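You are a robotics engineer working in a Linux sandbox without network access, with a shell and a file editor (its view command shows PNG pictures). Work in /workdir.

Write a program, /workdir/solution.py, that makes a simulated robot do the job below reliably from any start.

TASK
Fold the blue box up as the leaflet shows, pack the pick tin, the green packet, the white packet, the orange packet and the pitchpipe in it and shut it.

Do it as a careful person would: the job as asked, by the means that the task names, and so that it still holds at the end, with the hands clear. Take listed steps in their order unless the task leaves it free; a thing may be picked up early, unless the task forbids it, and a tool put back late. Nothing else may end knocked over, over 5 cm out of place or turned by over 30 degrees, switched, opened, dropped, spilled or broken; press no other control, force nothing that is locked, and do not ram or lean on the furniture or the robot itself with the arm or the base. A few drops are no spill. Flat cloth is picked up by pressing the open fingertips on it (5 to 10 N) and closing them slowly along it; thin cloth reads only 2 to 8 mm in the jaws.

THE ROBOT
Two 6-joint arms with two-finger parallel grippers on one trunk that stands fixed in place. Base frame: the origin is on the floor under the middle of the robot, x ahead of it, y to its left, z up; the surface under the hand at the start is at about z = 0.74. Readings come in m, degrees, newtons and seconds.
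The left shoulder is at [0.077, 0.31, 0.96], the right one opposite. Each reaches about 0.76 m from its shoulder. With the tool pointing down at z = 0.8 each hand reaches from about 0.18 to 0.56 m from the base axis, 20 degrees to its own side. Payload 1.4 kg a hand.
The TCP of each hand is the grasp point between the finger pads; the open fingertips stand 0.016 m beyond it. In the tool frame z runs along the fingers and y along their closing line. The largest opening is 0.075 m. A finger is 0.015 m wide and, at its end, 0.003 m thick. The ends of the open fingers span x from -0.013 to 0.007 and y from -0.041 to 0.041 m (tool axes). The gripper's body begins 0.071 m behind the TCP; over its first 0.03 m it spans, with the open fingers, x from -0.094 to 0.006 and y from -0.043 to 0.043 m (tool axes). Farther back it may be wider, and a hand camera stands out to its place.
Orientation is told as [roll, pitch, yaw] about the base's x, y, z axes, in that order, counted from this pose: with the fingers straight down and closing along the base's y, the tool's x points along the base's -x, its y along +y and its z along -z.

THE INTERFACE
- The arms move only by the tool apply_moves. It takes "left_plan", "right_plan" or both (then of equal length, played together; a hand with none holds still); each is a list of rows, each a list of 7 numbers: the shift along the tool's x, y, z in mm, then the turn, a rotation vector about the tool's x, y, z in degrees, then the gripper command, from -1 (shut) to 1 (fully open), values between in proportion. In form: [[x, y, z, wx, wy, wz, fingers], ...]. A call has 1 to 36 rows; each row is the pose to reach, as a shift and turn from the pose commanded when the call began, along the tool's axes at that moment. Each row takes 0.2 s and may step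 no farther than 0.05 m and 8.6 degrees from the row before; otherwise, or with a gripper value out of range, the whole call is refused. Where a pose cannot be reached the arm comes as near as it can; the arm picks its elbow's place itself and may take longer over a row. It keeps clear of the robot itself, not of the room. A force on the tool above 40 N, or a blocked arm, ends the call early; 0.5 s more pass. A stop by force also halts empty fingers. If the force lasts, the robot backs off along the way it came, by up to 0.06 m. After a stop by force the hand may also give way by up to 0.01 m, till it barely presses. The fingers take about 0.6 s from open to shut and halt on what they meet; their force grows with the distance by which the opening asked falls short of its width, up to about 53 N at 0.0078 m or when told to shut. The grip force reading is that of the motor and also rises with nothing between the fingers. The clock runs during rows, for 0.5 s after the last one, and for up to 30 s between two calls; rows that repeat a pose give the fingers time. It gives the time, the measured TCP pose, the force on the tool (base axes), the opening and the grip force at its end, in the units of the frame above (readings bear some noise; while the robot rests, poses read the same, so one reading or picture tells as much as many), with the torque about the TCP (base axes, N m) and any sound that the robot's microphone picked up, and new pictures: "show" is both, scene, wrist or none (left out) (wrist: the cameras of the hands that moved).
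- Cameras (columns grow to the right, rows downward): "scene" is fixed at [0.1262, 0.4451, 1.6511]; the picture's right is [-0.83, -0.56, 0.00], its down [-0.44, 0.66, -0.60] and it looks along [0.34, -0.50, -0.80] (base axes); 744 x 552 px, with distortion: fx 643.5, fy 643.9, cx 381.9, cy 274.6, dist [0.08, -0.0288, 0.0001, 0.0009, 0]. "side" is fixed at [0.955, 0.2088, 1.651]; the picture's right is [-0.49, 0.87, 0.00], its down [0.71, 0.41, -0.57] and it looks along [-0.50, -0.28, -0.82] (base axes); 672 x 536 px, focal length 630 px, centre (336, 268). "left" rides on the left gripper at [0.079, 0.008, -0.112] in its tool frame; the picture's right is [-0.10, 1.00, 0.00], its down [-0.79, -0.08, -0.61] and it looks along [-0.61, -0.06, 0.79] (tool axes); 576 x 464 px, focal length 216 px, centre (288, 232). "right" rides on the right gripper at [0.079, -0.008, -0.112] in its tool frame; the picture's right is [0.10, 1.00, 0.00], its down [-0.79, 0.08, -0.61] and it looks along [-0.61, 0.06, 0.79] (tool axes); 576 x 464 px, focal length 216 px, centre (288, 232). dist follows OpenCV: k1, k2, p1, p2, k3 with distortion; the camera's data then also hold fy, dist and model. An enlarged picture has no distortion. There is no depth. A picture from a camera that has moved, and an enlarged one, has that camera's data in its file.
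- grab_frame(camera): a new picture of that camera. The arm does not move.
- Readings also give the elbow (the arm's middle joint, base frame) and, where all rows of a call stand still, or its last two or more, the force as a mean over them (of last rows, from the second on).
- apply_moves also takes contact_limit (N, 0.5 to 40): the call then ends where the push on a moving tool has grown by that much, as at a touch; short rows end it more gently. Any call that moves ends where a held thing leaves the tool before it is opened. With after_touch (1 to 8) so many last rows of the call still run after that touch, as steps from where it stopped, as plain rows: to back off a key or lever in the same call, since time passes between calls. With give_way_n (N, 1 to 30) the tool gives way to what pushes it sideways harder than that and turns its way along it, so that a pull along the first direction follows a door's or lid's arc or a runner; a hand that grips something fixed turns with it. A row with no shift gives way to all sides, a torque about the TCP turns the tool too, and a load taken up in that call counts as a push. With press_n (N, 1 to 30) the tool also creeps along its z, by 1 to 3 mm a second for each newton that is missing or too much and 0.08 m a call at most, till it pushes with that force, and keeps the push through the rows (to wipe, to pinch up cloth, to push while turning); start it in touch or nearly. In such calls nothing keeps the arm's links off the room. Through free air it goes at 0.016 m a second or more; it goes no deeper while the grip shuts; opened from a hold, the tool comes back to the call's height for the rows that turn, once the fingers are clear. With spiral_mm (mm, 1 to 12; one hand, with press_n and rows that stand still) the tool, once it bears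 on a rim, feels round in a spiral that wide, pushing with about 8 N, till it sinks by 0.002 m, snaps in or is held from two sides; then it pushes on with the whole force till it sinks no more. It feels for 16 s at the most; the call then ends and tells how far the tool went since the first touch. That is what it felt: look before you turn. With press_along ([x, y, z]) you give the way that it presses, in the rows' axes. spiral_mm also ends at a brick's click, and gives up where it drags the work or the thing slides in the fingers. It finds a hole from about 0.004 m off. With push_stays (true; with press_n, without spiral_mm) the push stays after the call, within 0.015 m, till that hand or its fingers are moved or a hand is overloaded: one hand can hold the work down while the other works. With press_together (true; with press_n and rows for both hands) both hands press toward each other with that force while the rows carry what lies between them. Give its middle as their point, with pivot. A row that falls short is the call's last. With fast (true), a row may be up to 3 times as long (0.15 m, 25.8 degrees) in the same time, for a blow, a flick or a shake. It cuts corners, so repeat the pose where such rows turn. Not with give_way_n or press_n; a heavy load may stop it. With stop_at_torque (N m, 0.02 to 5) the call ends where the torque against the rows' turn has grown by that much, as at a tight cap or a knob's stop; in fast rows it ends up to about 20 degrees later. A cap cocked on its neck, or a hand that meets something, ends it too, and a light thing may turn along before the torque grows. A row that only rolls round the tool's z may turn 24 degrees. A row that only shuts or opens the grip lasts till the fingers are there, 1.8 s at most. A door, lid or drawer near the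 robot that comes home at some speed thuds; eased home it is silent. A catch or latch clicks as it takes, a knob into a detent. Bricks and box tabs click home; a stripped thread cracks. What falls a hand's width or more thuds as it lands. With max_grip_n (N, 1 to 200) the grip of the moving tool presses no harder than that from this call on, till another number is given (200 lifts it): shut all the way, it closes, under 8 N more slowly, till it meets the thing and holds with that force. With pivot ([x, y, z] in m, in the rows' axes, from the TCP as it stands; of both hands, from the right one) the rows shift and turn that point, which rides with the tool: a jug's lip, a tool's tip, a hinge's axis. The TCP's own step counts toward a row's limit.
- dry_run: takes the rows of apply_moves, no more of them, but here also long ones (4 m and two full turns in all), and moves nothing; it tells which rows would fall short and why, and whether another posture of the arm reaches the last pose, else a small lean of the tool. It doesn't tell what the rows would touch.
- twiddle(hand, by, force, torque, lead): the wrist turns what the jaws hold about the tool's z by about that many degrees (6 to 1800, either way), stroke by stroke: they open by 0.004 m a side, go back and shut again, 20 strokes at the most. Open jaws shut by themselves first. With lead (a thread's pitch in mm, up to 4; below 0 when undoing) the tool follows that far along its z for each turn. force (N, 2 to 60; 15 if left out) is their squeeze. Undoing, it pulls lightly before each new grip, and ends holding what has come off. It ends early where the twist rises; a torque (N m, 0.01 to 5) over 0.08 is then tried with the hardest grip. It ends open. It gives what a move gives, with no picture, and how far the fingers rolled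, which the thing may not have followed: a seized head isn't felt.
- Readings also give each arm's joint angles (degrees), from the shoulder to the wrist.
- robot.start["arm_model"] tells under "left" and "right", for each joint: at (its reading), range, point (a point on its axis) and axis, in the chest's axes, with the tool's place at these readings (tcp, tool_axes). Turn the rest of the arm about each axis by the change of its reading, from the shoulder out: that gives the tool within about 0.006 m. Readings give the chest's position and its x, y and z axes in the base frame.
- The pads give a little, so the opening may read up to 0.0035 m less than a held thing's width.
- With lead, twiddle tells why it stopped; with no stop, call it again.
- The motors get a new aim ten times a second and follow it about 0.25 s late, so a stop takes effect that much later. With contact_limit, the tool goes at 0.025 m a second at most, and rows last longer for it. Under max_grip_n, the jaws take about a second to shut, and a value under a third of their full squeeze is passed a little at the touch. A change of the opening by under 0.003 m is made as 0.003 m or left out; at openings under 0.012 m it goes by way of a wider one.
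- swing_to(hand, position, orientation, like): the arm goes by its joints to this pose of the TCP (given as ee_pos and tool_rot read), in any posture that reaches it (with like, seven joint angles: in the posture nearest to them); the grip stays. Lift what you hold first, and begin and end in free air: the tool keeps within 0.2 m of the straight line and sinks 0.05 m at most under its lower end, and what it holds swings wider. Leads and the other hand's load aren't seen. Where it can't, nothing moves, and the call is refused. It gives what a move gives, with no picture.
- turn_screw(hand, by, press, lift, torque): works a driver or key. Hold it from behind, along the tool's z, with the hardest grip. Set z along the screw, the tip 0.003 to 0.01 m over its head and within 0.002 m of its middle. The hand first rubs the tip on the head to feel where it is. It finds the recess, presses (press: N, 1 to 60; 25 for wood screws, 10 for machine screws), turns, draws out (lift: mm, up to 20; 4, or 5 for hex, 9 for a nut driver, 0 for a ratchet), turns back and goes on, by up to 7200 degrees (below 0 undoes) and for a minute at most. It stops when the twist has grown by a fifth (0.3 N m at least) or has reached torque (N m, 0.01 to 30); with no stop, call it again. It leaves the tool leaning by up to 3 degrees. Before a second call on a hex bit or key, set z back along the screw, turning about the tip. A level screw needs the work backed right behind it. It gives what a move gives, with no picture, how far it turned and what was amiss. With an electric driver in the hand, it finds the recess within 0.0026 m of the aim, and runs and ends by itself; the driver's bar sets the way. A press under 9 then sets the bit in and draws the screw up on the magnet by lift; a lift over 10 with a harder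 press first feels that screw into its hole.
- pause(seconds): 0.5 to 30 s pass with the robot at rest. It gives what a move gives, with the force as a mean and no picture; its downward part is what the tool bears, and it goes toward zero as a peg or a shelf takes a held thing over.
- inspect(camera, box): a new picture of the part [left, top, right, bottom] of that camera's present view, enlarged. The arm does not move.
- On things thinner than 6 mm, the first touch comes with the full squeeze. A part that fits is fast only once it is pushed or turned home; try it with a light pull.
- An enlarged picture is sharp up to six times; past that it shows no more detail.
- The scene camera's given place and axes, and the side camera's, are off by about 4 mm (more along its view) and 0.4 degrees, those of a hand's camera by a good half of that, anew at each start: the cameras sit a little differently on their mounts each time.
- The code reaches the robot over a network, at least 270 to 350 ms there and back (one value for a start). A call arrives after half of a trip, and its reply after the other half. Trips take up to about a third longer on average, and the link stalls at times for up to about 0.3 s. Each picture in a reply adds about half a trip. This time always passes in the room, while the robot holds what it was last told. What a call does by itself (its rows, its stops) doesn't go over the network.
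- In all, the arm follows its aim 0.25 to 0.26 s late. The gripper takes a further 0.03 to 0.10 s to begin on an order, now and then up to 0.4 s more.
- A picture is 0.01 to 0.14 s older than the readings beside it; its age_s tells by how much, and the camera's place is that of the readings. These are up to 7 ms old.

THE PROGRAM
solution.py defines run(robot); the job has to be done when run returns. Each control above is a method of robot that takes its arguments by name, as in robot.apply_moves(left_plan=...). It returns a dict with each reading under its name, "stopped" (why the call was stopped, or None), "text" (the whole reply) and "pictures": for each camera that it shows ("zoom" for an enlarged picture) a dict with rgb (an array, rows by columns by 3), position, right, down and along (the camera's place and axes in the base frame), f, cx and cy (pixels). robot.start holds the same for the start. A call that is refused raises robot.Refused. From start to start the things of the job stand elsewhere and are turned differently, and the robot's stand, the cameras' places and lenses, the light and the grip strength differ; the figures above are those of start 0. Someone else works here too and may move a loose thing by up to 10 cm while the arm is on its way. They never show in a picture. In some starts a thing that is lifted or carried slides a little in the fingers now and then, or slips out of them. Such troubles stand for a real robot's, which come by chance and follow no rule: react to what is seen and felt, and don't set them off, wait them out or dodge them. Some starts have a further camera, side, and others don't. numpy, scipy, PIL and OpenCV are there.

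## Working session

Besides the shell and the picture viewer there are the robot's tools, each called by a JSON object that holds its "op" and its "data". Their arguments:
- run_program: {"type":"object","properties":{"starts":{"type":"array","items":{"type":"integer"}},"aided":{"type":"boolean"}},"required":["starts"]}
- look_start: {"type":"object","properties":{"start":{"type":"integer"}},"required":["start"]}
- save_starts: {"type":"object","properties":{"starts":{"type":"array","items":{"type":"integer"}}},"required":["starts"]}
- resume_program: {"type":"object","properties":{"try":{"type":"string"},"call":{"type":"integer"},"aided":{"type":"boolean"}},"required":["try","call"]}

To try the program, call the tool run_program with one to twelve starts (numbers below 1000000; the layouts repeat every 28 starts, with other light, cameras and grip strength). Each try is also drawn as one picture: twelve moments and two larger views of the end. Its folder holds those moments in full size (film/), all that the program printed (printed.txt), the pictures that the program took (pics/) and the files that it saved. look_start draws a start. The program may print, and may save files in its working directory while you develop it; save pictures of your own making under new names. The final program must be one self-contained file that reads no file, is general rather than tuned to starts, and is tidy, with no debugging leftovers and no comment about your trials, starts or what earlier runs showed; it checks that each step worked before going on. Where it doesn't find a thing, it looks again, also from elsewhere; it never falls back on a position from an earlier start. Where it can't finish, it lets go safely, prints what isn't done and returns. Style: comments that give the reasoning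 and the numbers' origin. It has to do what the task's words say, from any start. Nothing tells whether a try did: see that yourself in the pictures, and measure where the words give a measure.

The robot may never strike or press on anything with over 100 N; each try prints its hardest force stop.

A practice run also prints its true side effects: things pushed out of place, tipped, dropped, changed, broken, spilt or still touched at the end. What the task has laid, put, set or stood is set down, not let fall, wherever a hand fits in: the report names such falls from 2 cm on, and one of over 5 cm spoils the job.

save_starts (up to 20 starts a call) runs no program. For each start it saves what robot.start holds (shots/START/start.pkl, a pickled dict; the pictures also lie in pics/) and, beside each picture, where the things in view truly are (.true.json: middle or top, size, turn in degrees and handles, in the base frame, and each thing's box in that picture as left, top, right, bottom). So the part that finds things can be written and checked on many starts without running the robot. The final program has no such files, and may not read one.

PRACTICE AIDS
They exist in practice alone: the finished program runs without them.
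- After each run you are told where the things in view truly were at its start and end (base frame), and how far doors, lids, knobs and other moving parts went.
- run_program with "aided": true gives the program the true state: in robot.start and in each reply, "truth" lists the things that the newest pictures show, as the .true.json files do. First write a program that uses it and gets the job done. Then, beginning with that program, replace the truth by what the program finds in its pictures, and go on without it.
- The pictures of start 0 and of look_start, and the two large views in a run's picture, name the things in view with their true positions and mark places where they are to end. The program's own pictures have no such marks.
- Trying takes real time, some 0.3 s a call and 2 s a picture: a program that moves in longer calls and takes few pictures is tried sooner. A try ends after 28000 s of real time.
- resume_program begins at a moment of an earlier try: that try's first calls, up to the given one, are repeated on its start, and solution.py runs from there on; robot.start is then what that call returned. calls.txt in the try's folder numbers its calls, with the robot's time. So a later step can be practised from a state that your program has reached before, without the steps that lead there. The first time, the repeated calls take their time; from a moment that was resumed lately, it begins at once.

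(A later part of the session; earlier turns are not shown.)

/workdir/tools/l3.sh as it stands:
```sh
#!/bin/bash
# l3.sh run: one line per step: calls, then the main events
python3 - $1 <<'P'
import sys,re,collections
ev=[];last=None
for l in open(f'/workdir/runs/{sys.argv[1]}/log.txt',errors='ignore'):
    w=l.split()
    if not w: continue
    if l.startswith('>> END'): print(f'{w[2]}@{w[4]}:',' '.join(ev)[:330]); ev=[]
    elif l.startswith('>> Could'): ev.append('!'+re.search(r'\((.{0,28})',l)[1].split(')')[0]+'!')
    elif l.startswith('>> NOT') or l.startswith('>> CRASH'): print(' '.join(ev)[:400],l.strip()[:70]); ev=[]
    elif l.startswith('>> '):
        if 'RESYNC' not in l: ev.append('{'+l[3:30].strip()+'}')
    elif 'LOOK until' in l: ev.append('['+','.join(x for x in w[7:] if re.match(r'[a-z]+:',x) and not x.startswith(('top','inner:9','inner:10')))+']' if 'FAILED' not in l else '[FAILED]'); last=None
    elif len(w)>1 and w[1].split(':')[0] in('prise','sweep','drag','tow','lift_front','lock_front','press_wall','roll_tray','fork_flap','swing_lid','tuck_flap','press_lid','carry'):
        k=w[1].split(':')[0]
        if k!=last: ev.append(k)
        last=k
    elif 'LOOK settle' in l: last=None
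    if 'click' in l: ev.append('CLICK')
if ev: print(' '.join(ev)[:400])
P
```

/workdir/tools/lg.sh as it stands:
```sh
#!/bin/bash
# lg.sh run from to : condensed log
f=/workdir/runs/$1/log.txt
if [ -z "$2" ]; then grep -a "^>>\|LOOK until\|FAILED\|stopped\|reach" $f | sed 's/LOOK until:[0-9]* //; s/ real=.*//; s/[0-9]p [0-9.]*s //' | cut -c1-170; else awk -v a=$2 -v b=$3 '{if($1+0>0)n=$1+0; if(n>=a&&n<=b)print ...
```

```bash
cd /workdir; cat src/60_job.py
```

```text
# --------------------------------------------------------------------------- the job

# Card springs back: a crease that is held for 3 s comes to rest at about 0.58 of the angle at
# which it was held. So each one is folded well beyond where it is to stay.
DWELL = 3.0
ON_FRONT = Tip((-68, 55, 51), (-33, 40), -80)  # the left hand on the front wall, out of the lid's way


def behind(panel, angles, x, y, lean, force=0.0, yaw=0.0):
    """Shut fingers that just touch a panel's outer face, with their ends over its point (x, y)."""
    t = panel_poses(angles)[panel]
    tip = Tip(on_panel(panel, angles, x, y, 0), lean, yaw)
    face = apply(inverse(t) @ tip.pose(np.eye(4)), np.vstack([FINE_FACE, FINE_FACE * [1, -1, 1]]) * MM)
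    depth = face[inside(PANELS[panel].outline, face[:, :2]), 2].max() / MM
    return tip.but(place=tip.place - t[:3, 2] * depth, push=force * t[:3, 2])


class Job(Workplace):
    """The leaflet's steps. Places are in mm in the box's frame; the right hand does most work."""

    def lay_out(self):
        """Put the blank where both hands reach all of it, with its lid away from the robot."""
        self.station = on_table(0.435, self.lane())
        self.until('lay the blank out', lambda: not self.misplaced(), self.settle)

    def lane(self):
        """The y at which the box is worked: between the table's middle, where there is most room,
        and 0.08 m to the right, where both hands reach best."""
        return (apply(self.table, [0.19, 0.355, 0])[1] - 0.08) / 2

    def prise(self, panel, edge, out, yaw=0, nod=0):
        """Raise a flat panel by some 13 degrees, enough for a finger to get under it.

        One fingertip stands on the table beyond the free edge, and the other on the card within
        the crease. They squeeze about as hard as the inner one's friction bears, and the edge
        clings to the outer one as the hand rocks inward."""
        out = np.array(out)
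        outer = int(np.sign(rot_z(yaw)[:2, 1] @ out))

        def tip(finger, rock, z, width=74):  # the jaws' middle stays 38 mm within the edge
            place = edge + out * (finger * width / 2 - 38)
            return Tip((*place, z), (nod, 0) - rock * out, yaw, width, finger * outer)

        landing = tip(1, -7, 0).shifted(*9 * out, 0)
        self.approach(right=landing.shifted(0, 0, 65))
        self.expect({panel: (13, 0, 40)})
        self.go(right=[landing.shifted(0, 0, 14)])
        self.go(step=8, right=[landing, landing.pressing(4), tip(1, -7, 0).pressing(4, -3 * out),
                               tip(0, -3.5, CARD / 2).pressing(15, -out)])
        self.hands.grip('right', 0, 15)
        width = self.hands.width('right')
        rock = 33 if width > 34 else 0  # else the finger has slid over the edge
        self.go(turn=4, dwell=2, right=[tip(-1, r, CARD, width).but(squeeze=True).pressing(18) for r in (0, rock)])
        self.hands.opening['right'] = self.hands.width('right')
        self.go(dwell=0.4, grip=200, right=[tip(0, rock, 36, 72)])
        self.go(right=[tip(0, rock / 2, 80, 72)])

    def hold(self, hand, tip, force):
        """Press the box down with a hand that is over the place."""
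        self.go(**{hand: [tip.shifted(0, 0, 15)]})
        self.go(step=8, **{hand: [tip, tip.pressing(force)]})

    def sweep(self, panel, x, edge, nod, last_lean, furthest, hardest):
        """One hand presses the card to the table, and the other takes a side or a wing over, whose
        free edge (at y = ±edge in the blank) is off the table.

        That edge clings to a finger's flank and won't slide along it, so the tip follows an arc
        that keeps the edge 10 mm up the flank. The crease's resistance grows with its angle."""
        hand = panel.split()[0]
        s, helper = SIGN[hand], OTHER[hand]

        def tip(angle, least=0):
            lean = np.interp(angle, (25, 45, 85, 135), (26 + 0.7 * rise, 26, 23, last_lean))
            below = 10 * math.sin(math.radians(min(90, lean + angle)))
            force = np.interp(angle, (0, furthest - 15, furthest), (0, 8.5, hardest))
            touch = behind(panel, {panel: angle}, x, s * (edge - below), (nod, s * lean), force)
            push = touch.push * [1, 0, 1] - [0, s * max(least, -s * touch.push[1]), 0]
            # Pushed along the table, a leaning finger would dig into it, so it lifts off early.
            x_, y, z = touch.place
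            return touch.but(place=(x_, y, max(z, 5 if rise else 4) + 4 * (rise > 0) * (now + 5 < angle < 70)), push=push)

        # The wings are off the table while the lid is, which goes down once the finger is under one.
        # Both hands then push sideways, or the edge would slide down the flank and shove the box off.
        height = on_panel(PANELS[panel].parent, self.box.angles, x, 0, 0)[2]
        rise = min(height, 22) if height > 4 else 0
        now, least = max(self.angle(panel), rise), 3.5 * (rise > 0)
        entry, holder = tip(now).shifted(0, s * 14, 0), Tip((x, -s * 12, CARD), (nod - 4, -s * 27))
        firm = holder.pressing(22, (0, s * least))
        touch = holder.shifted(0, 0, height) if rise else firm
        self.approach(**{hand: entry.shifted(0, s * 10, 75), helper: holder.shifted(0, 0, 80)})
        self.expect({panel: (0.58 * furthest, 0, 120)} | dict.fromkeys(carried_by(panel)[1:], (-15, -60, 10)))
        self.go(step=15, **{helper: [holder.shifted(0, 0, 40), holder.shifted(0, 0, height), touch],
                            hand: [entry.shifted(0, s * 8, 28)]})
        if rise:
            self.go(step=5, **{hand: [entry, tip(now, 1), tip(now + 5, least)], helper: [touch, touch, firm.but(push=(0, s * least, -3))]})
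        angles = [*np.arange(now + 12, furthest - 20, 18), furthest - 15, furthest]
        self.go(step=8, dwell=DWELL, **{hand: [entry, tip(now)] * (not rise) + [tip(a, least) for a in angles],
                                        helper: [firm]})
        self.go(step=15, **{hand: [tip(furthest - 25).shifted(0, 0, 3), tip(furthest - 50).shifted(0, 0, 8),
                                   tip(80).shifted(0, s * 8, 20), tip(80).shifted(0, s * 20, 55)]})
        self.go(step=15, **{helper: [holder, holder.shifted(0, 0, 30), holder.shifted(0, 0, 85)]})

    # ---- 2: the sides

    def raise_sides(self):
        """The sides have to rest nearly upright: else their ears stand too high, and jam under the
        inner wall. Beyond 135 degrees the ears meet the flat end walls and give way outward."""
        for side, s in SIGN.items():
            def attempt():
                self.until(f'prise up the {panel}', lambda: self.angle(panel) > 8,
                           lambda: self.prise(panel, (0, s * 133.2), (0, s), nod=-6 - 2 * s))
                self.sweep(panel, 0, 133.2, 0, 11, 149, 17)

            panel = side + ' side'
            self.until(f'fold the {panel}', lambda: self.angle(panel) > 70, attempt)

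    # ---- 3: the ears

    def turn_ears(self):
        for side, (end, e) in itertools.product(HANDS, (('front', -1), ('back', 1))):
            panel = f'{side} {end} ear'
            self.until(f'fold the {panel} in', lambda: self.angle(panel) > 72,
                       lambda: self.turn_ear(panel, side, e))

    def turn_ear(self, panel, hand, e):
        """Take an ear round its crease (e: -1 in front, 1 behind) and squeeze it against its side,
        while the other hand holds the floor down. The finger starts low and leans out, so that it
        tips the ear's end up; else that end digs into the floor."""
        s, helper = SIGN[hand], OTHER[hand]

        def tip(angle, z, lean, force=0.0, radius=44 if e < 0 else 41):
            c, n = math.cos(math.radians(angle)), math.sin(math.radians(angle))
            nod = 16 if e > 0 else np.clip(8 + angle / 3, 5, 26)
            return Tip((e * (68 + radius * c), s * (89 - radius * n), z), (-nod, s * lean),
                       push=(-e * force * n, -s * force * c, 0))

        now = min(self.angle(panel), 0)
        first, holder = tip(now - 22, 9, 30, radius=50), Tip((-35 if e < 0 else 0, -s * 28, CARD), (-5, -s * 26))
        self.approach(**{hand: first.shifted(0, s * 15, 60), helper: holder.shifted(0, 0, 70)})
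        self.expect({panel: (88, -60, 120), hand + ' side': (80, 50, 95)})
        self.hold(helper, holder, 22)
        self.go(**{hand: [first]})
        self.go(step=10, dwell=DWELL, **{hand: [
            tip(now, 9, 30), tip(0, 9, 30), tip(20, 10, 30, 1.5), tip(40, 12, 30, 3), tip(60, 19, 24, 4),
            tip(80, 27, 16, 4), tip(100, 32, 8, 4), tip(118, 23, 0, 4), tip(135, 14, -2, 5, 38)]})
        self.go(step=15, **{hand: [tip(115, 12, 0), tip(90, 11, 8), tip(65, 11, 12), tip(45, 12, 15),
                                   tip(45, 75, 15)]})
        if e > 0:  # the ears have pushed the side outward a little, so it is stood up again
            upright = behind(hand + ' side', {hand + ' side': 90}, 20, s * 124, (-12, s * 12), 3)
            self.go(step=15, dwell=1, **{hand: [upright.shifted(0, s * 25, 35), upright.shifted(0, s * 20, 0), upright]})
            self.go(step=15, **{hand: [upright.shifted(0, s * 18, 0), upright.shifted(0, s * 22, 40)]})
        self.go(**{helper: [holder.shifted(0, 0, 20), holder.shifted(0, 0, 70)]})

    # ---- 4 and 5: the front wall, and the inner wall rolled over it

    def build_front(self):
        """The front wall stays up only while the inner wall holds it, and the tabs click home."""
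        self.hands.clicks = 0
        self.until('lock the front wall', lambda: self.angle('front') > 80 and self.hands.clicks > 0,
                   self.roll_front)
        self.box = self.box.folded({'top': 90, 'inner': 90})

    def roll_front(self):
        """The left hand pinches the left side upright and presses the box down, while the right one
        brings up the front wall and rolls the inner wall over the ears."""
        slope, tipped = 90 - self.angle('left side'), turn_about(PANELS['floor'].point, (0, 1, 0), 5)
        for nod in range(-8, -24, -3):  # so far that the hand still reaches when it tips the box
            pinch = Tip((5, 86.5, 3), (nod, 0))
            if self.hands.posture('left', pinch.but(carry=tipped), self.box.frame) is not None:
                break
        slant = pinch.but(lean=(nod, slope), width=34).shifted(0, 1, 0)
        self.approach(left=slant.shifted(0, 65 * math.tan(math.radians(slope)), 65),
                      right=Tip((-175, -45, 100), (-8, 0), 90))
        self.go(left=[slant.shifted(0, 2, 10)])
        self.go(step=8, dwell=0.4, left=[pinch.but(width=16), pinch.but(width=10).pressing(4), pinch.pressing(4)])
        front, curl = self.angle('front'), self.angle('top') + self.angle('inner')
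        self.expect({h + ' side': (90, 60, 95) for h in HANDS} | {'front': (90, 0, 100), 'inner': (98, 0, 110)})
        if front < 30 or curl < 50:
            self.lift_front(pinch, front, curl)
        else:  # it has sprung back from an earlier attempt; the inner finger passes high over the strip
            start = self.outside(front, 36, -36, 72).shifted(-12, 0, 0)
            self.go(left=[pinch.pressing(14)], right=[start.shifted(-10, 0, 45), start])
            self.go(step=9, right=[self.outside(angle, 36, -36, 72) for angle in (front, (front + 90) / 2, 90)]
                    + [self.outside(88, *way) for way in ((36, -32, 58), (36, -8, 47), (27, 0, 36))])
        self.lock_front(pinch)

    @staticmethod
    def outside(front, height, nod, width):
        """Open jaws with the outer pad on the front wall, its end this far up that wall."""
        overhang = (48 - height) * max(0, math.tan(math.radians(nod + 90 - front)))
        return Tip(on_panel('front', {'front': front}, -71.5 - height, -50, 0.5 + overhang), (nod, -25), 90, width, 1)

    def lift_front(self, pinch, front, curl):
        """One finger carries the inner wall up and over, which brings the front wall after it. To let
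        it under that wall's edge, the left hand first tips the box up a little."""
        def lifting(front, curl, nod, along=0.0):
            # The edge clings 10 mm up the finger's flank while the finger pushes along the card.
            # The strip's two creases give in about the ratio that the pictures show.
            edge = on_panel('inner', {'front': front, 'top': 0.3 * curl, 'inner': 0.7 * curl}, -173.7, -45, 0)
            push = rot_vec((0, front + curl, 0)) @ [along, 0, 2 * (curl > 0)]
            return Tip(edge + rot_vec((0, nod, 0)) @ [-4, 0, -10], (nod, 0), 90, push=push)

        def carried(front, top, inner, nod, width, force):
            a = front + top + inner
            place = on_panel('inner', {'front': front, 'top': top, 'inner': inner}, -160, -50, 2.5)
            push = rot_vec((0, a, 0)) @ [0, 0, force]
            return Tip(place, (nod, max(-25, 15 - a / 5)), 90, width, -1, np.minimum(push, (np.inf, np.inf, 0)))

        height = on_panel('inner', self.box.angles, -173.7, -45, 0)[2]
        tilt = math.degrees(max(0, 20 - height) / 245)  # the edge lies 245 mm from the back crease
        front = max(front, 9 - curl / 2)
        entry = lifting(front, curl, -8).shifted(-10, 0, 0)
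        self.go(step=15, left=[pinch.but(carry=turn_about(PANELS['floor'].point, (0, 1, 0), tilt))], right=[entry])
        self.go(step=7, right=[lifting(front, curl, -14, 2)])
        self.go(step=4, left=[pinch, pinch.pressing(14)], right=[lifting(front, curl, -14, 4)])
        self.go(step=7, right=[lifting(f, max(c, curl), nod, along) for f, c, nod, along in
                               ((front - 3, 20, -14, 5), (15, 27, -17, 4), (28, 32, -20, 2), (42, 36, -20, 0))
                               if f > front - 4])
        # The three creases give one after the other. The jaws open early, since they lag, and then
        # the finger would slide toward the creases; the other finger comes down outside the wall.
        self.go(step=9, right=[carried(*way) for way in (
            (62, 10, 9, -20, 30, 2), (84, 8, 7, -20, 66, 3), (90, 20, 11, -18, 66, 6), (90, 42, 12, -14, 66, 6),
            (88, 62, 11, -9, 66, 6), (86, 80, 11, -5, 66, 7), (85, 94, 14, -5, 66, 8), (86, 97, 35, -3, 54, 7),
            (88, 97, 58, 0, 30, 3))])

    def lock_front(self, pinch):
        """Squeezed low down by a rising finger, the tabs scrape over the floor to its slots; the hand
        leans inward, or its pads would squash the wall's top. The left hand then presses that top's
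        inner edge, which takes the tabs home at 20 to 25 N if the squeeze is a light one."""
        self.go(step=6, right=[self.outside(90, 18, 0, 22), self.outside(90, 6, 4, 28)])
        self.go(step=2, right=[self.outside(90, height, 4, width) for height, width in ((6, 24), (7, 20), (9, 16))])
        astride = self.outside(90, 11, 4, 12.5).but(squeeze=True)
        for force in (12, 24):
            self.go(dwell=1.2, grip=force, right=[astride])
            if self.hands.width('right') < 10.5:  # three layers of card
                break
< truncated lines 239-281 >
... for t in (20, 30, 45, 60, 75, 90) if t > tilt])
        self.go(step=15, turn=6, holding=True,
                right=[rolled(75), rolled(60, 2), rolled(45, 3), rolled(20, 3), rolled(0, 2), rolled(0, 0)])
        free = pinch.but(width=24, carry=pose())
        self.go(right=[free, free.but(lean=(-35, 0)).shifted(0, 0, 20),
                       free.but(lean=(-20, 0)).shifted(0, 0, 70)])

    def fold_flap(self):
        def attempt():
            self.crease_back()
            self.fork_flap()

        self.until('fold the flap', lambda: self.angle('flap') > 40 and self.angle('back') < 20, attempt)

    def fork_flap(self):
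        """The raised lid is taken between the open jaws, one finger behind the flap and one on the
        lid's face. They shut as they lay the lid back, which folds the flap and flattens the back
        wall again, so that the wings can be pressed against the table."""
        def fork(back, nod, width, inward=25, force=0, pull=0):
            a = math.radians(back)
            return Tip(on_panel('lid', {'back': back}, 251.5 - inward, -35, -CARD), (nod, -8), 90, width, 1,
                       (force * math.sin(a) - pull, 0, -force * math.cos(a)))

        def closing(back, nod, force=0):
            # The flap's end (38.4 mm from its crease) stays at the depth on the outer finger at
            # which it was caught, as it won't slide there.
            slope = math.radians(back + nod)
            share = min(1, (depth - 25 * math.sin(slope)) / 38.4)
            return fork(back, nod, max(25, 38.4 * math.sqrt(1 - share ** 2) + 25 * math.cos(slope) - 4),
                        force=force, pull=4)

        holder = Tip((-18, 25, CARD), (-22, 4), -10, 60)
        self.approach(left=holder.shifted(0, 0, 80),
                      right=fork(self.angle('back'), -17, 72, 29).shifted(-12, 0, 45))
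        self.hold('left', holder, 20)
        back = self.angle('back')
        depth = 63 * math.sin(math.radians(back - 17))
        self.expect({'back': (10, 0, 45), 'flap': (60, 0, 85)})
        self.go(right=[fork(back, -17, 72, 29)])
        self.go(step=8, right=[closing(back, -17)])
        self.go(step=8, right=[closing(0.7 * back + 3.6, -20, 1),
                               closing(0.4 * back + 7.2, -24, 2), closing(12, -31, 3)])
        self.go(step=8, dwell=DWELL, right=[fork(10, -34, 8, 8, 2, 7)])
        self.go(step=15, right=[fork(11, -28, 50, 15), fork(22, -25, 50, 15),
                                fork(22, -25, 50, 15).shifted(-20, 0, 50)])
        self.go(left=[holder.shifted(0, 0, 20), holder.shifted(0, 0, 60), holder.shifted(0, 60, 75)])

    def fold_wings(self):
        def attempt():
            if on_panel(panel, self.box.angles, 192, SIGN[side] * 120.3, 0)[2] < 6:
                self.prise(panel, (192, SIGN[side] * 120.3), (0, SIGN[side]), nod=-24)
            else:
                self.sweep(panel, 188, 120.3, -26, 22, 160, 10)

        for side in HANDS:
            panel = side + ' wing'
            self.until(f'fold the {panel}', lambda: self.angle(panel) > 86, attempt)

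    # ---- the things

    def pack(self):
        self.until('pack all five things', lambda: len(self.packed) == len(THINGS), self.pack_next, tries=20)

    def pack_next(self):
        """Pack the first thing that is still waiting, or lay it so that it can be."""
        for thing in (thing for thing in THINGS if thing not in self.packed):
            if thing not in self.places:
                self.locate(thing, 'right')
            try:
                if way := self.way_to_slot(thing, self.places[thing]):
                    self.carry(thing, *way)
                elif self.in_slot(thing, 14):
                    self.locate(thing, 'right')  # the fingers don't fit around it, so it may have to do
                elif not self.bring_near(thing):
                    del self.places[thing]  # something else may have been taken for it
                    continue
            except Slipped:  # wherever it has fallen, it is taken up again and set down
                print(f'The {thing.name} slipped.')
                self.laid.discard(thing)
                self.let_go()
                return self.locate(thing, 'right')
            # One that lies in the box, but not quite clear of the wings or the flap, is laid once more.
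            if self.in_slot(thing, 14 if thing in self.laid else 0):
                self.packed.add(thing)
            self.laid = self.laid | {thing} if self.in_box(thing) else self.laid - {thing}
            self.doubts.update({side + ' back ear': (55, 105) for side in HANDS})
            return None
        for thing in self.packed:  # perhaps one of these only seems to be in the way
            self.locate(thing, 'right')
        self.packed = {thing for thing in self.packed if self.in_slot(thing, 14)}
        raise Trouble('no hand can get at the rest')

    def in_slot(self, thing, slack):
        return self.in_box(thing, slack) and gap(self.places[thing], self.slot(thing))[0] < 0.016

    def bring_near(self, thing):
        """Lay a thing beside the box, turned for its slot; failing that, take it half the way."""
        def packable(goal):  # even if the thing ends a little off it
            return all(self.way_to_slot(thing, goal @ pose(0.01 * off, rot_z(10 * off[0])))
                       for off in np.array([(0, 0, 0), (1, 1, 0), (-1, -1, 0)]))

        here, outlines = self.places[thing], self.box.outlines()
        side = np.sign(apply(inverse(self.box.frame), here[:3, 3])[1])
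        beside = apply(self.box.frame, [0.02, side * 0.18, 0])
        goals = (on_table(*spot[:2], thing.slot[2] + turn) for spot in self.free_spots(thing, outlines, beside)
                 for turn in (0, 180, 35, 215, -35, 145))
        halfway = (pose(spot, here[:3, :3]) for spot in self.free_spots(thing, outlines, (here[:3, 3] + beside) / 2)
                   if np.linalg.norm(spot - here[:3, 3]) > 0.03)
        return self.shift_thing(thing, filter(packable, goals)) or self.shift_thing(thing, halfway)

    def slot(self, thing):
        """A thing's place on the floor, moved by up to 6 mm where a neighbour lies off its own."""
        def room(shift):
            low, high = nominal + shift - half, nominal + shift + half
            gaps = [(np.maximum(low - other[1], other[0] - high) - (0, 9)).max()  # 9 mm for a finger
                    for other in map(self.extent, self.packed - {thing})]
            return min(6, *gaps, *(low - FREE_FLOOR[0]), *(FREE_FLOOR[1] - high)) - 0.1 * np.abs(shift).sum()

        nominal, half = np.array(thing.slot[:2]), (thing.footprint() @ rot_z(thing.slot[2])).max(0)[:2] / MM
        x, y = nominal + max(itertools.product(range(-6, 7, 2), repeat=2), key=room)
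        return self.box.frame @ pose((x * MM, y * MM, CARD * MM))

    def way_to_slot(self, thing, frame):
        """How to take a thing from here to its slot, where the jaws close along y, or None."""
        turns = range(0, 360, 30) if thing.round else (thing.slot[2], thing.slot[2] + 180)
        turns, slot = [turn for turn in turns if abs(wrap(heading(frame) + turn)) < 110], self.slot(thing)
        for grip in self.grips(thing, frame, sorted(turns, key=lambda t: abs(wrap(heading(frame) + t))),
                               [(-26, 0), (-18, 0), (-34, 0), (-9, 0)]):
            if lift := self.lift_for(thing, grip, slot):
                return grip, slot, lift
        return None

    # ---- 8: the lid

    def shut(self):
        def closure():
            return self.angle('back') + self.angle('lid')

        def attempt():
            if 40 < closure() < 155:
                self.lay_lid_back()
            if closure() < 155:
                self.clear_back_wall()
            rest = np.clip(self.angle('flap'), 52, 68)
            if closure() < 155:
                self.swing_lid(rest)
            else:  # it stays so low only where the flap's end is caught on or behind the front wall
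                self.approach(right=self.straddle(self.angle('lid'), 85).shifted(-8, 0, 45))
            try:
                if closure() < 170:
                    self.tuck_flap(rest)
                self.press_lid()
            finally:
                self.expect({'back': (88, 0, 95), 'flap': (88, 30, 115), 'lid': (92, 0, 95)})

        self.until('shut the lid', lambda: closure() > 176 and self.angle('back') > 80, attempt)

    def lay_lid_back(self):
        """A lid that has got away stands half open, and from there it would come down before the back
        wall is up. So it is pressed flat again."""
        way = [Tip(on_panel('lid', {name: share * self.angle(name) for name in ('back', 'lid')}, 200, -20, -CARD),
                   (-25 - 20 * share, -10), 90, finger=-1) for share in (1, 0.8, 0.6, 0.4, 0.2, 0.03)]
        self.approach(left=ON_FRONT.shifted(0, 0, 30), right=way[0].shifted(-45, 0, 30))
        self.go(step=8, left=[ON_FRONT, ON_FRONT.pressing(12)])
        self.expect({'back': (8, 0, 60), 'lid': (5, 0, 60)})
        self.go(step=12, dwell=DWELL, right=[way[0].shifted(-12, 0, 0), *way])
        self.go(step=15, right=[way[-1].shifted(-10, 0, 40), way[-1].shifted(-30, 0, 100)])
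        self.go(step=15, left=[ON_FRONT, ON_FRONT.shifted(0, 0, 30)])
        self.look()

    def clear_back_wall(self):
        """An ear that the packing has pushed out stays over the back wall and holds it down."""
        for side, s in SIGN.items():
            def push():
                start, end = (Tip((x, s * 58, z), (-4, -20), 90) for x, z in ((108, 16), (80, 10)))
                self.approach(left=ON_FRONT.shifted(0, 0, 30), right=start.shifted(0, 0, 50))
                self.go(step=10, left=[ON_FRONT, ON_FRONT.pressing(12)], right=[start.shifted(0, 0, 25), start])
                self.go(step=6, dwell=2, right=[end.but(push=(-2, 0, 0))])
                self.go(step=15, left=[ON_FRONT.pressing(12), ON_FRONT, ON_FRONT.shifted(0, 0, 30)],
                        right=[start, start.shifted(0, 0, 25), start.shifted(0, 0, 60)])
                self.expect({ear: (90, 55, 105)})

            ear = side + ' back ear'
            self.until(f'push the {ear} in', lambda: self.angle(ear) > 83, push, tries=2)

    def swing_lid(self, rest):
        """The right hand hooks a finger behind the flap, which rests at this angle, and draws the lid over
        the box, while the left one holds the front wall down. The lid stays nearly in line with the back
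        wall until that stands, so that the wings pass over the ears."""
        def hook(back, lid, bend, nod):
            # At first the flap's end lies on the finger's flank, bent a little more so that its spring
            # makes it cling. Later the finger's end lies on the flap.
            angles = {'back': max(back, self.angle('back')), 'lid': lid, 'flap': rest + bend}
            slope = max(sum(angles.values()), 90 - nod)
            end = on_panel('flap', angles, 289.9, -34, 0)
            return Tip(end + rot_vec((0, -slope, 0)) @ [-22, 0, -4], (nod, -24), 90)

        way = [hook(*point) for point in (
            (0, 0, self.angle('flap') - rest, -24), (0, 0, 14, -24), (20, 4, 14, -24), (34, 9, 14, -24),
            (50, 18, 14, -24), (70, 25, 12, -24), (85, 30, 10, -26), (90, 42, 8, -30), (90, 52, 8, -32),
            (90, 58, 8, -34))]
        self.approach(left=ON_FRONT.shifted(0, 0, 30), right=way[0].shifted(6, 0, 50))
        self.go(step=8, left=[ON_FRONT, ON_FRONT.pressing(10)],
                right=[way[0].shifted(6, 0, 25), way[0].shifted(10, 0, 0)])
        self.expect({'back': (90, 0, 95), 'flap': (rest, 30, 90), 'lid': (55, 0, 95)})
        self.go(step=15, right=way[:-1])
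        self.go(step=15, left=[ON_FRONT, ON_FRONT.shifted(-5, 12, 8), ON_FRONT.shifted(-10, 70, 25)])
        self.go(step=8, right=way[-1:])
        self.look()
        if self.angle('back') < 75 or self.angle('lid') < 45:
            self.expect({'back': (50, 0, 95), 'lid': (30, 0, 95)})
            raise Trouble('the lid has not come along')

    @staticmethod
    def straddle(lid, flap, force=0):
        """Open jaws astride the corner of lid and flap, the front finger's end 22 mm down the flap. At a
        flap of 106 degrees the rear one just touches the lid, and keeps the push from opening it."""
        angles = {'back': 90, 'lid': lid, 'flap': flap}
        return Tip(on_panel('flap', angles, 273.5, -19, 1), (min(32 - lid, -33), -24), 90, 29, 1,
                   force * panel_poses(angles)['flap'][:3, 2])

    @staticmethod
    def on_lid(lid, nod):
        """The rear finger's end on the lid, 22 mm from the flap."""
        return Tip(on_panel('lid', {'back': 90, 'lid': lid}, 229.5, -19, 1), (nod, -24), 90, 34, -1)

    def tuck_flap(self, rest):
        """Bend the flap so far that its end passes behind the front wall (98 degrees is the least), and
        lower it in. That takes 10 N, so the left hand stands behind the box as a stop."""
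        stop, now = Tip((86, 0, 0), (-9, 30), -4, 55, 1), max(58, self.angle('lid'))
        self.travel(left=stop.shifted(15, 30, 60))
        self.go(left=[stop.shifted(10, 0, 20)])
        self.go(step=6, left=[stop.shifted(1, 0, 8), stop, stop.pressing(15)])
        self.go(step=6, right=[self.straddle(now, rest + 8).shifted(0, -5, 3)])
        self.go(step=6, dwell=1, right=[self.straddle(max(now, lid), flap, force) for lid, flap, force in
                                        ((61, 85, 1), (64, 98, 2), (65, 106, 3), (65, 106, 10))])
        self.expect({'flap': (100, 60, 115), 'lid': (max(now, 67), 50, 85)})
        self.look()
        if self.angle('flap') < 70:
            raise Trouble('the finger has slid off the flap')
        self.go(step=4, right=[self.straddle(lid, 106, 10) for lid in (70, 75, 79) if lid > min(now, 78)])
        self.go(step=4, right=[self.straddle(80, 100, 2), self.on_lid(82, -28).pressing(2)])
        self.go(step=15, left=[stop.shifted(3, 0, 5), stop.shifted(10, 10, 20),
                               stop.shifted(15, 60, 60), Tip((100, 130, 90), (-10, 20), 0, 50)])
        self.go(step=6, right=[self.on_lid(83, -8).pressing(2)])

    def press_lid(self):
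        """The flap's spring against the inner wall keeps the lid where it is pressed to."""
        shut = self.on_lid(90, 0)
        self.go(step=6, dwell=DWELL, right=[self.on_lid(85, 0), shut.pressing(10)])
        self.go(step=15, right=[shut.shifted(0, 0, 10), shut.shifted(0, -30, 80), shut.shifted(-20, -40, 170)])

    def steps(self):
        return [self.survey, self.lay_out, self.raise_sides, self.turn_ears, self.build_front,
                self.crease_back, self.fold_flap, self.fold_wings, self.pack, self.shut, self.travel_alone]


def run(robot):
    job = Job(robot)
    for step in job.steps():
        try:
            step()
        except Trouble as trouble:
            print(f'Not done: {trouble}.')
            job.let_go()
            return
    print('The box is folded, packed and shut.')
```

```bash
cd /workdir; for s in 86 97 98 103; do echo "== $s"; tools/l3.sh 097_start$s | tail -4; done; ls runs/097_start97 | head -30; cat tools/ov.py | head -50
```

```text
== 86
fold_flap@259: fork_flap [back:6(6),flap:57(56)]
fold_wings@297: sweep [lw:11(11)] sweep [lw:98(98)] sweep [rw:90(91)]
pack@397: carry [lbe:92(92),rbe:92(92)] carry [lbe:91(92),rbe:91(92)] carry [lbe:92(92),rbe:91(92)] carry [lbe:92(92),rbe:92(92)] carry [lbe:91(92),rbe:91(92)] carry [lbe:91(92),rbe:91(92)]
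swing_lid tuck_flap !stopped in row 3 (right hand! [FAILED] >> NOT DONE shut: the box is not to be seen as it should be
== 97
fold_flap@297: fork_flap [back:11(30),flap:2(3)] roll_tray [floor:0(0),back:36(36)] fork_flap [back:8(36),flap:63(63)]
fold_wings@334: sweep [lw:16(16)] sweep [lw:98(98)] sweep [rw:87(88)]
pack@456: carry [lbe:87(91),rbe:91(90)] carry [lbe:86(91),rbe:89(90)] carry [lbe:92(91),rbe:90(90)] carry [lbe:91(91),rbe:90(90)] carry [lbe:89(91),rbe:89(90)] carry [lbe:91(91),rbe:90(90)] carry [lbe:88(91),rbe:86(90)] carry [lbe:89(91),rbe:89(90)] carry [lbe:88(91),rbe:88(90)]
swing_lid !the lid has not come along! [back:11(10),lid:1(-0),lfe:99(91),rfe:97(90)] swing_lid !the lid has not come along! [back:38(10),lid:18(39),flap:62(89),lfe:98(91),rfe:97(90)] swing_lid !the lid has not come along! [front:84(90),back:9(-0),lid:12(8),lfe:98(91),rfe:97(90)] swing_lid !the lid has not come along! [front:84(90),back:9(-0),lid:12(11),lfe:98(91),rfe:97(90)] swing_lid !the lid has >> NOT DONE shut: could not shut the lid
== 98
fold_flap@225: fork_flap [back:8(38),flap:64(64)]
fold_wings@283: sweep [lw:-0(0)] sweep [lw:53(53)] sweep [lw:92(93)] tow sweep [rw:90(91)]
pack@401: carry [lbe:91(91),rbe:90(92)] carry [lbe:96(91),rbe:89(92)] carry [lbe:91(91),rbe:91(92)] carry [lbe:89(91),rbe:89(92)] carry [lbe:95(91),rbe:89(92)] carry [lbe:91(91),rbe:91(92)] carry [lbe:91(91),rbe:91(92)] carry [lbe:91(91),rbe:91(92)]
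swing_lid !the lid has not come along! [back:39(12),lid:18(40),flap:64(89)] swing_lid !the lid has not come along! [back:9(-0),lid:16(9)] swing_lid !the lid has not come along! [back:9(-0),lid:16(13),flap:61(70)] swing_lid !the lid has not come along! [back:9(-0),lid:16(13),flap:61(68)] swing_lid !the lid has not come along! [back:10(-0),lid:15(13),flap:62(69)] >> NOT DONE shut: could not shut the lid
== 103
 >> NOT DONE survey: could not find the flat blue box
calls.txt
film
film.png
log.txt
look016.pkl
look020.pkl
look026.pkl
look036.pkl
look040.pkl
look049.pkl
look053.pkl
look062.pkl
look066.pkl
look075.pkl
look079.pkl
look088.pkl
look092.pkl
look101.pkl
look104.pkl
look108.pkl
look116.pkl
look120.pkl
look128.pkl
look132.pkl
look140.pkl
look146.pkl
look154.pkl
look158.pkl
look167.pkl
look171.pkl
exec(open('/workdir/tools/dumps.py').read())
ims=[]; R=float(os.environ.get('R',1)); S=int(os.environ.get('S',400))
for n in sys.argv[2:]:
    d,W,views=load(f'/workdir/runs/{sys.argv[1]}/look{n}.pkl'); row=[]
    c=apply(W.box.frame,eval(os.environ.get('C','[0.06,0,0.01]')))
    for v in views[-4:]:
        k=2; im=overlay(v,W.box,k) if not os.environ.get('RAW') else cv2.resize(v.rgb[:,:,::-1],None,fx=k,fy=k,interpolation=cv2.INTER_CUBIC); x,y=v.project(c)*k; r=(150 if v.joints is None else 230)*k*R; h=S/2
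        M=np.float32([[h/r,0,h-x*h/r],[0,h/r,h-y*h/r]]); row.append(cv2.warpAffine(np.ascontiguousarray(im),M,(S,S),flags=cv2.INTER_AREA))
    ims.append(row)
m=max(map(len,ims)); cv2.imwrite('/workdir/v/a.png',np.vstack([np.hstack(r+[np.zeros((S,S,3),np.uint8)]*(m-len(r))) for r in ims]))
```

```bash
cd /workdir; tools/lg.sh 097_start98 398 425 210; ls runs/097_start98/*.pkl | tail -25 | xargs -n1 basename | tr '\n' ' '
```

```text
399 LOCATE carry:1404 2p pitch:(1,-1)0 moved 4
401 LOOK until:1174 2p 0.4s 403/347 e(-1,-0)1.4 s(-5,5)1 lbe:91(91) rbe:91(92)
>> END pack call 401 t=813 real=978 cpu=39
402 swing_lid:2047 box(-1,-0,1)1/0 
403 swing_lid:2047 l(-68,55,83)w0F(0,-1,1) r(278,-35,102)w0F(6,2,0) box(-1,-0,1)1/0 
406 LOOK swing_lid:2047 3p 0.3s 719/673 e(-2,-1)1.5 s(-5,6)1
407 swing_lid:2048 l(-67,55,52)w0F(0,2,9) r(282,-33,55)w0F(-5,-2,1) box(-2,0,1)1/0 
408 swing_lid:2051 l(-67,54,52)w0F(0,1,8) box(-2,-1,1)1/0 flap:89 lid:40 
409 swing_lid:2052 l(-77,124,76)w0F(2,-3,-2) box(-2,0,1)1/0 
410 swing_lid:2053 r(-57,-33,114)w0F(1,-1,2) box(-2,0,1)1/0 
413 LOOK swing_lid:2054 3p 12.9s 755/660 e(-1,-0)1.3 s(-6,6)1 top:97(90) back:39(12) lid:17(40) flap:63(89)
>> Could not shut the lid (the lid has not come along); looking again.
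414 let_go:1160 l(-77,124,76)w30F(-2,1,-1) box(-1,-0,1)1/0 
415 let_go:1160 r(-56,-36,113)w30F(1,2,0) box(-1,-0,1)1/0 
416 rise:1028 box(-1,-0,1)1/0 
419 LOOK until:1174 3p 12.6s 646/585 e(-1,-0)1.4 s(-5,6)1 back:39(12) lid:18(40) flap:64(89)
420 lay_lid_back:2008 l(-69,55,80)w0F(-2,1,1) box(-1,-0,1)1/0 lid:17 flap:64 
423 LOOK lay_lid_back:2008 3p 0.3s 769/658 e(-1,0)1.3 s(-6,6)1 back:39(12)
424 lay_lid_back:2009 l(-67,55,51)w0F(-1,2,8) box(-2,-0,1)1/0 
425 lay_lid_back:2011 l(-67,55,51)w0F(-1,1,8) r(202,-20,10)w0F(-3,0,2) box(-2,-0,1)1/0 lid:3 back:-0 
look413.pkl look419.pkl look423.pkl look430.pkl look434.pkl look441.pkl look447.pkl look451.pkl look458.pkl look464.pkl look468.pkl look475.pkl look481.pkl look485.pkl look492.pkl look498.pkl state_119_230.50.pkl state_175_346.30.pkl state_197_397.40.pkl state_209_431.70.pkl state_225_466.60.pkl state_283_600.60.pkl state_30_53.90.pkl state_401_812.70.pkl state_72_105.60.pkl 
```

```bash
cd /workdir; tools/lg.sh 097_start97 453 480 210; ls runs/097_start97/*.pkl | tail -25 | xargs -n1 basename | tr '\n' ' '
```

```text
454 LOCATE carry:1404 2p pitch:(-4,0)0 moved 2
456 LOOK until:1174 2p 0.4s 356/318 e(-5,1)-0.6 s(-8,-3)2 lbe:88(91) rbe:88(90)
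>> END pack call 456 t=848 real=986 cpu=51
457 swing_lid:2047 box(-5,1,1)-1/0 
458 swing_lid:2047 l(-68,55,81)w0F(0,-1,2) r(279,-35,101)w0F(5,1,-1) box(-5,1,1)-1/0 
461 LOOK swing_lid:2047 3p 0.3s 701/619 e(-6,2)-0.7 s(-7,-3)2 inner:96(87)
462 swing_lid:2048 l(-68,53,54)w0F(0,-1,7) r(282,-36,53)w0F(0,0,1) box(-6,2,1)-1/0 
463 swing_lid:2051 box(-6,2,1)-2/0 
464 swing_lid:2052 l(-78,124,76)w0F(1,-2,-3) box(-6,2,1)-2/0 
465 swing_lid:2053 r(-56,-34,113)w0F(2,1,0) box(-6,2,1)-2/0 
468 LOOK swing_lid:2054 3p 13.3s 699/620 e(-5,1)-1.4 s(-8,-3)1 inner:97(87) back:11(10) lid:-0(-0) flap:63(63) rfe:97(90)
>> Could not shut the lid (the lid has not come along); looking again.
469 let_go:1160 l(-79,123,75)w30F(1,-2,-1) box(-5,1,1)-1/0 
470 let_go:1160 r(-55,-36,114)w30F(-1,-1,0) box(-5,1,1)-1/0 
471 rise:1028 box(-5,1,1)-1/0 
474 LOOK until:1174 3p 11.5s 719/653 e(-5,2)-1.4 s(-8,-3)1 inner:95(87) back:11(10) lid:1(-0) lfe:99(91) rfe:97(90)
475 swing_lid:2047 l(-69,55,80)w0F(0,2,2) r(277,-38,103)w0F(-5,-1,1) box(-5,2,1)-1/0 
478 LOOK swing_lid:2047 3p 0.3s 687/613 e(-6,1)-1.6 s(-8,-3)2 inner:96(87) lfe:99(91) rfe:97(90)
479 swing_lid:2048 l(-67,54,52)w0F(-1,2,7) r(283,-37,53)w0F(2,0,1) box(-7,1,1)-1/0 
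480 swing_lid:2051 l(-67,54,52)w0F(0,2,6) box(-7,1,1)-1/0 flap:89 lid:39 
look468.pkl look474.pkl look478.pkl look485.pkl look491.pkl look495.pkl look502.pkl look506.pkl look513.pkl look519.pkl look523.pkl look530.pkl look536.pkl look540.pkl look547.pkl look553.pkl state_104_135.20.pkl state_154_262.60.pkl state_210_372.50.pkl state_233_423.70.pkl state_23_42.90.pkl state_253_469.50.pkl state_297_569.10.pkl state_334_649.50.pkl state_456_848.10.pkl 
```

```bash
cd /workdir; RAW=1 S=480 R=0.8 C='[0.12,0,0.02]' python3 tools/ov.py 097_start98 413 419 423; ls runs/097_start98/film
```

```text
00_0s.png
01_159s.png
02_338s.png
03_559s.png
04_678s.png
05_729s.png
06_793s.png
07_864s.png
08_921s.png
09_989s.png
10_1032s.png
11_1091s.png
```

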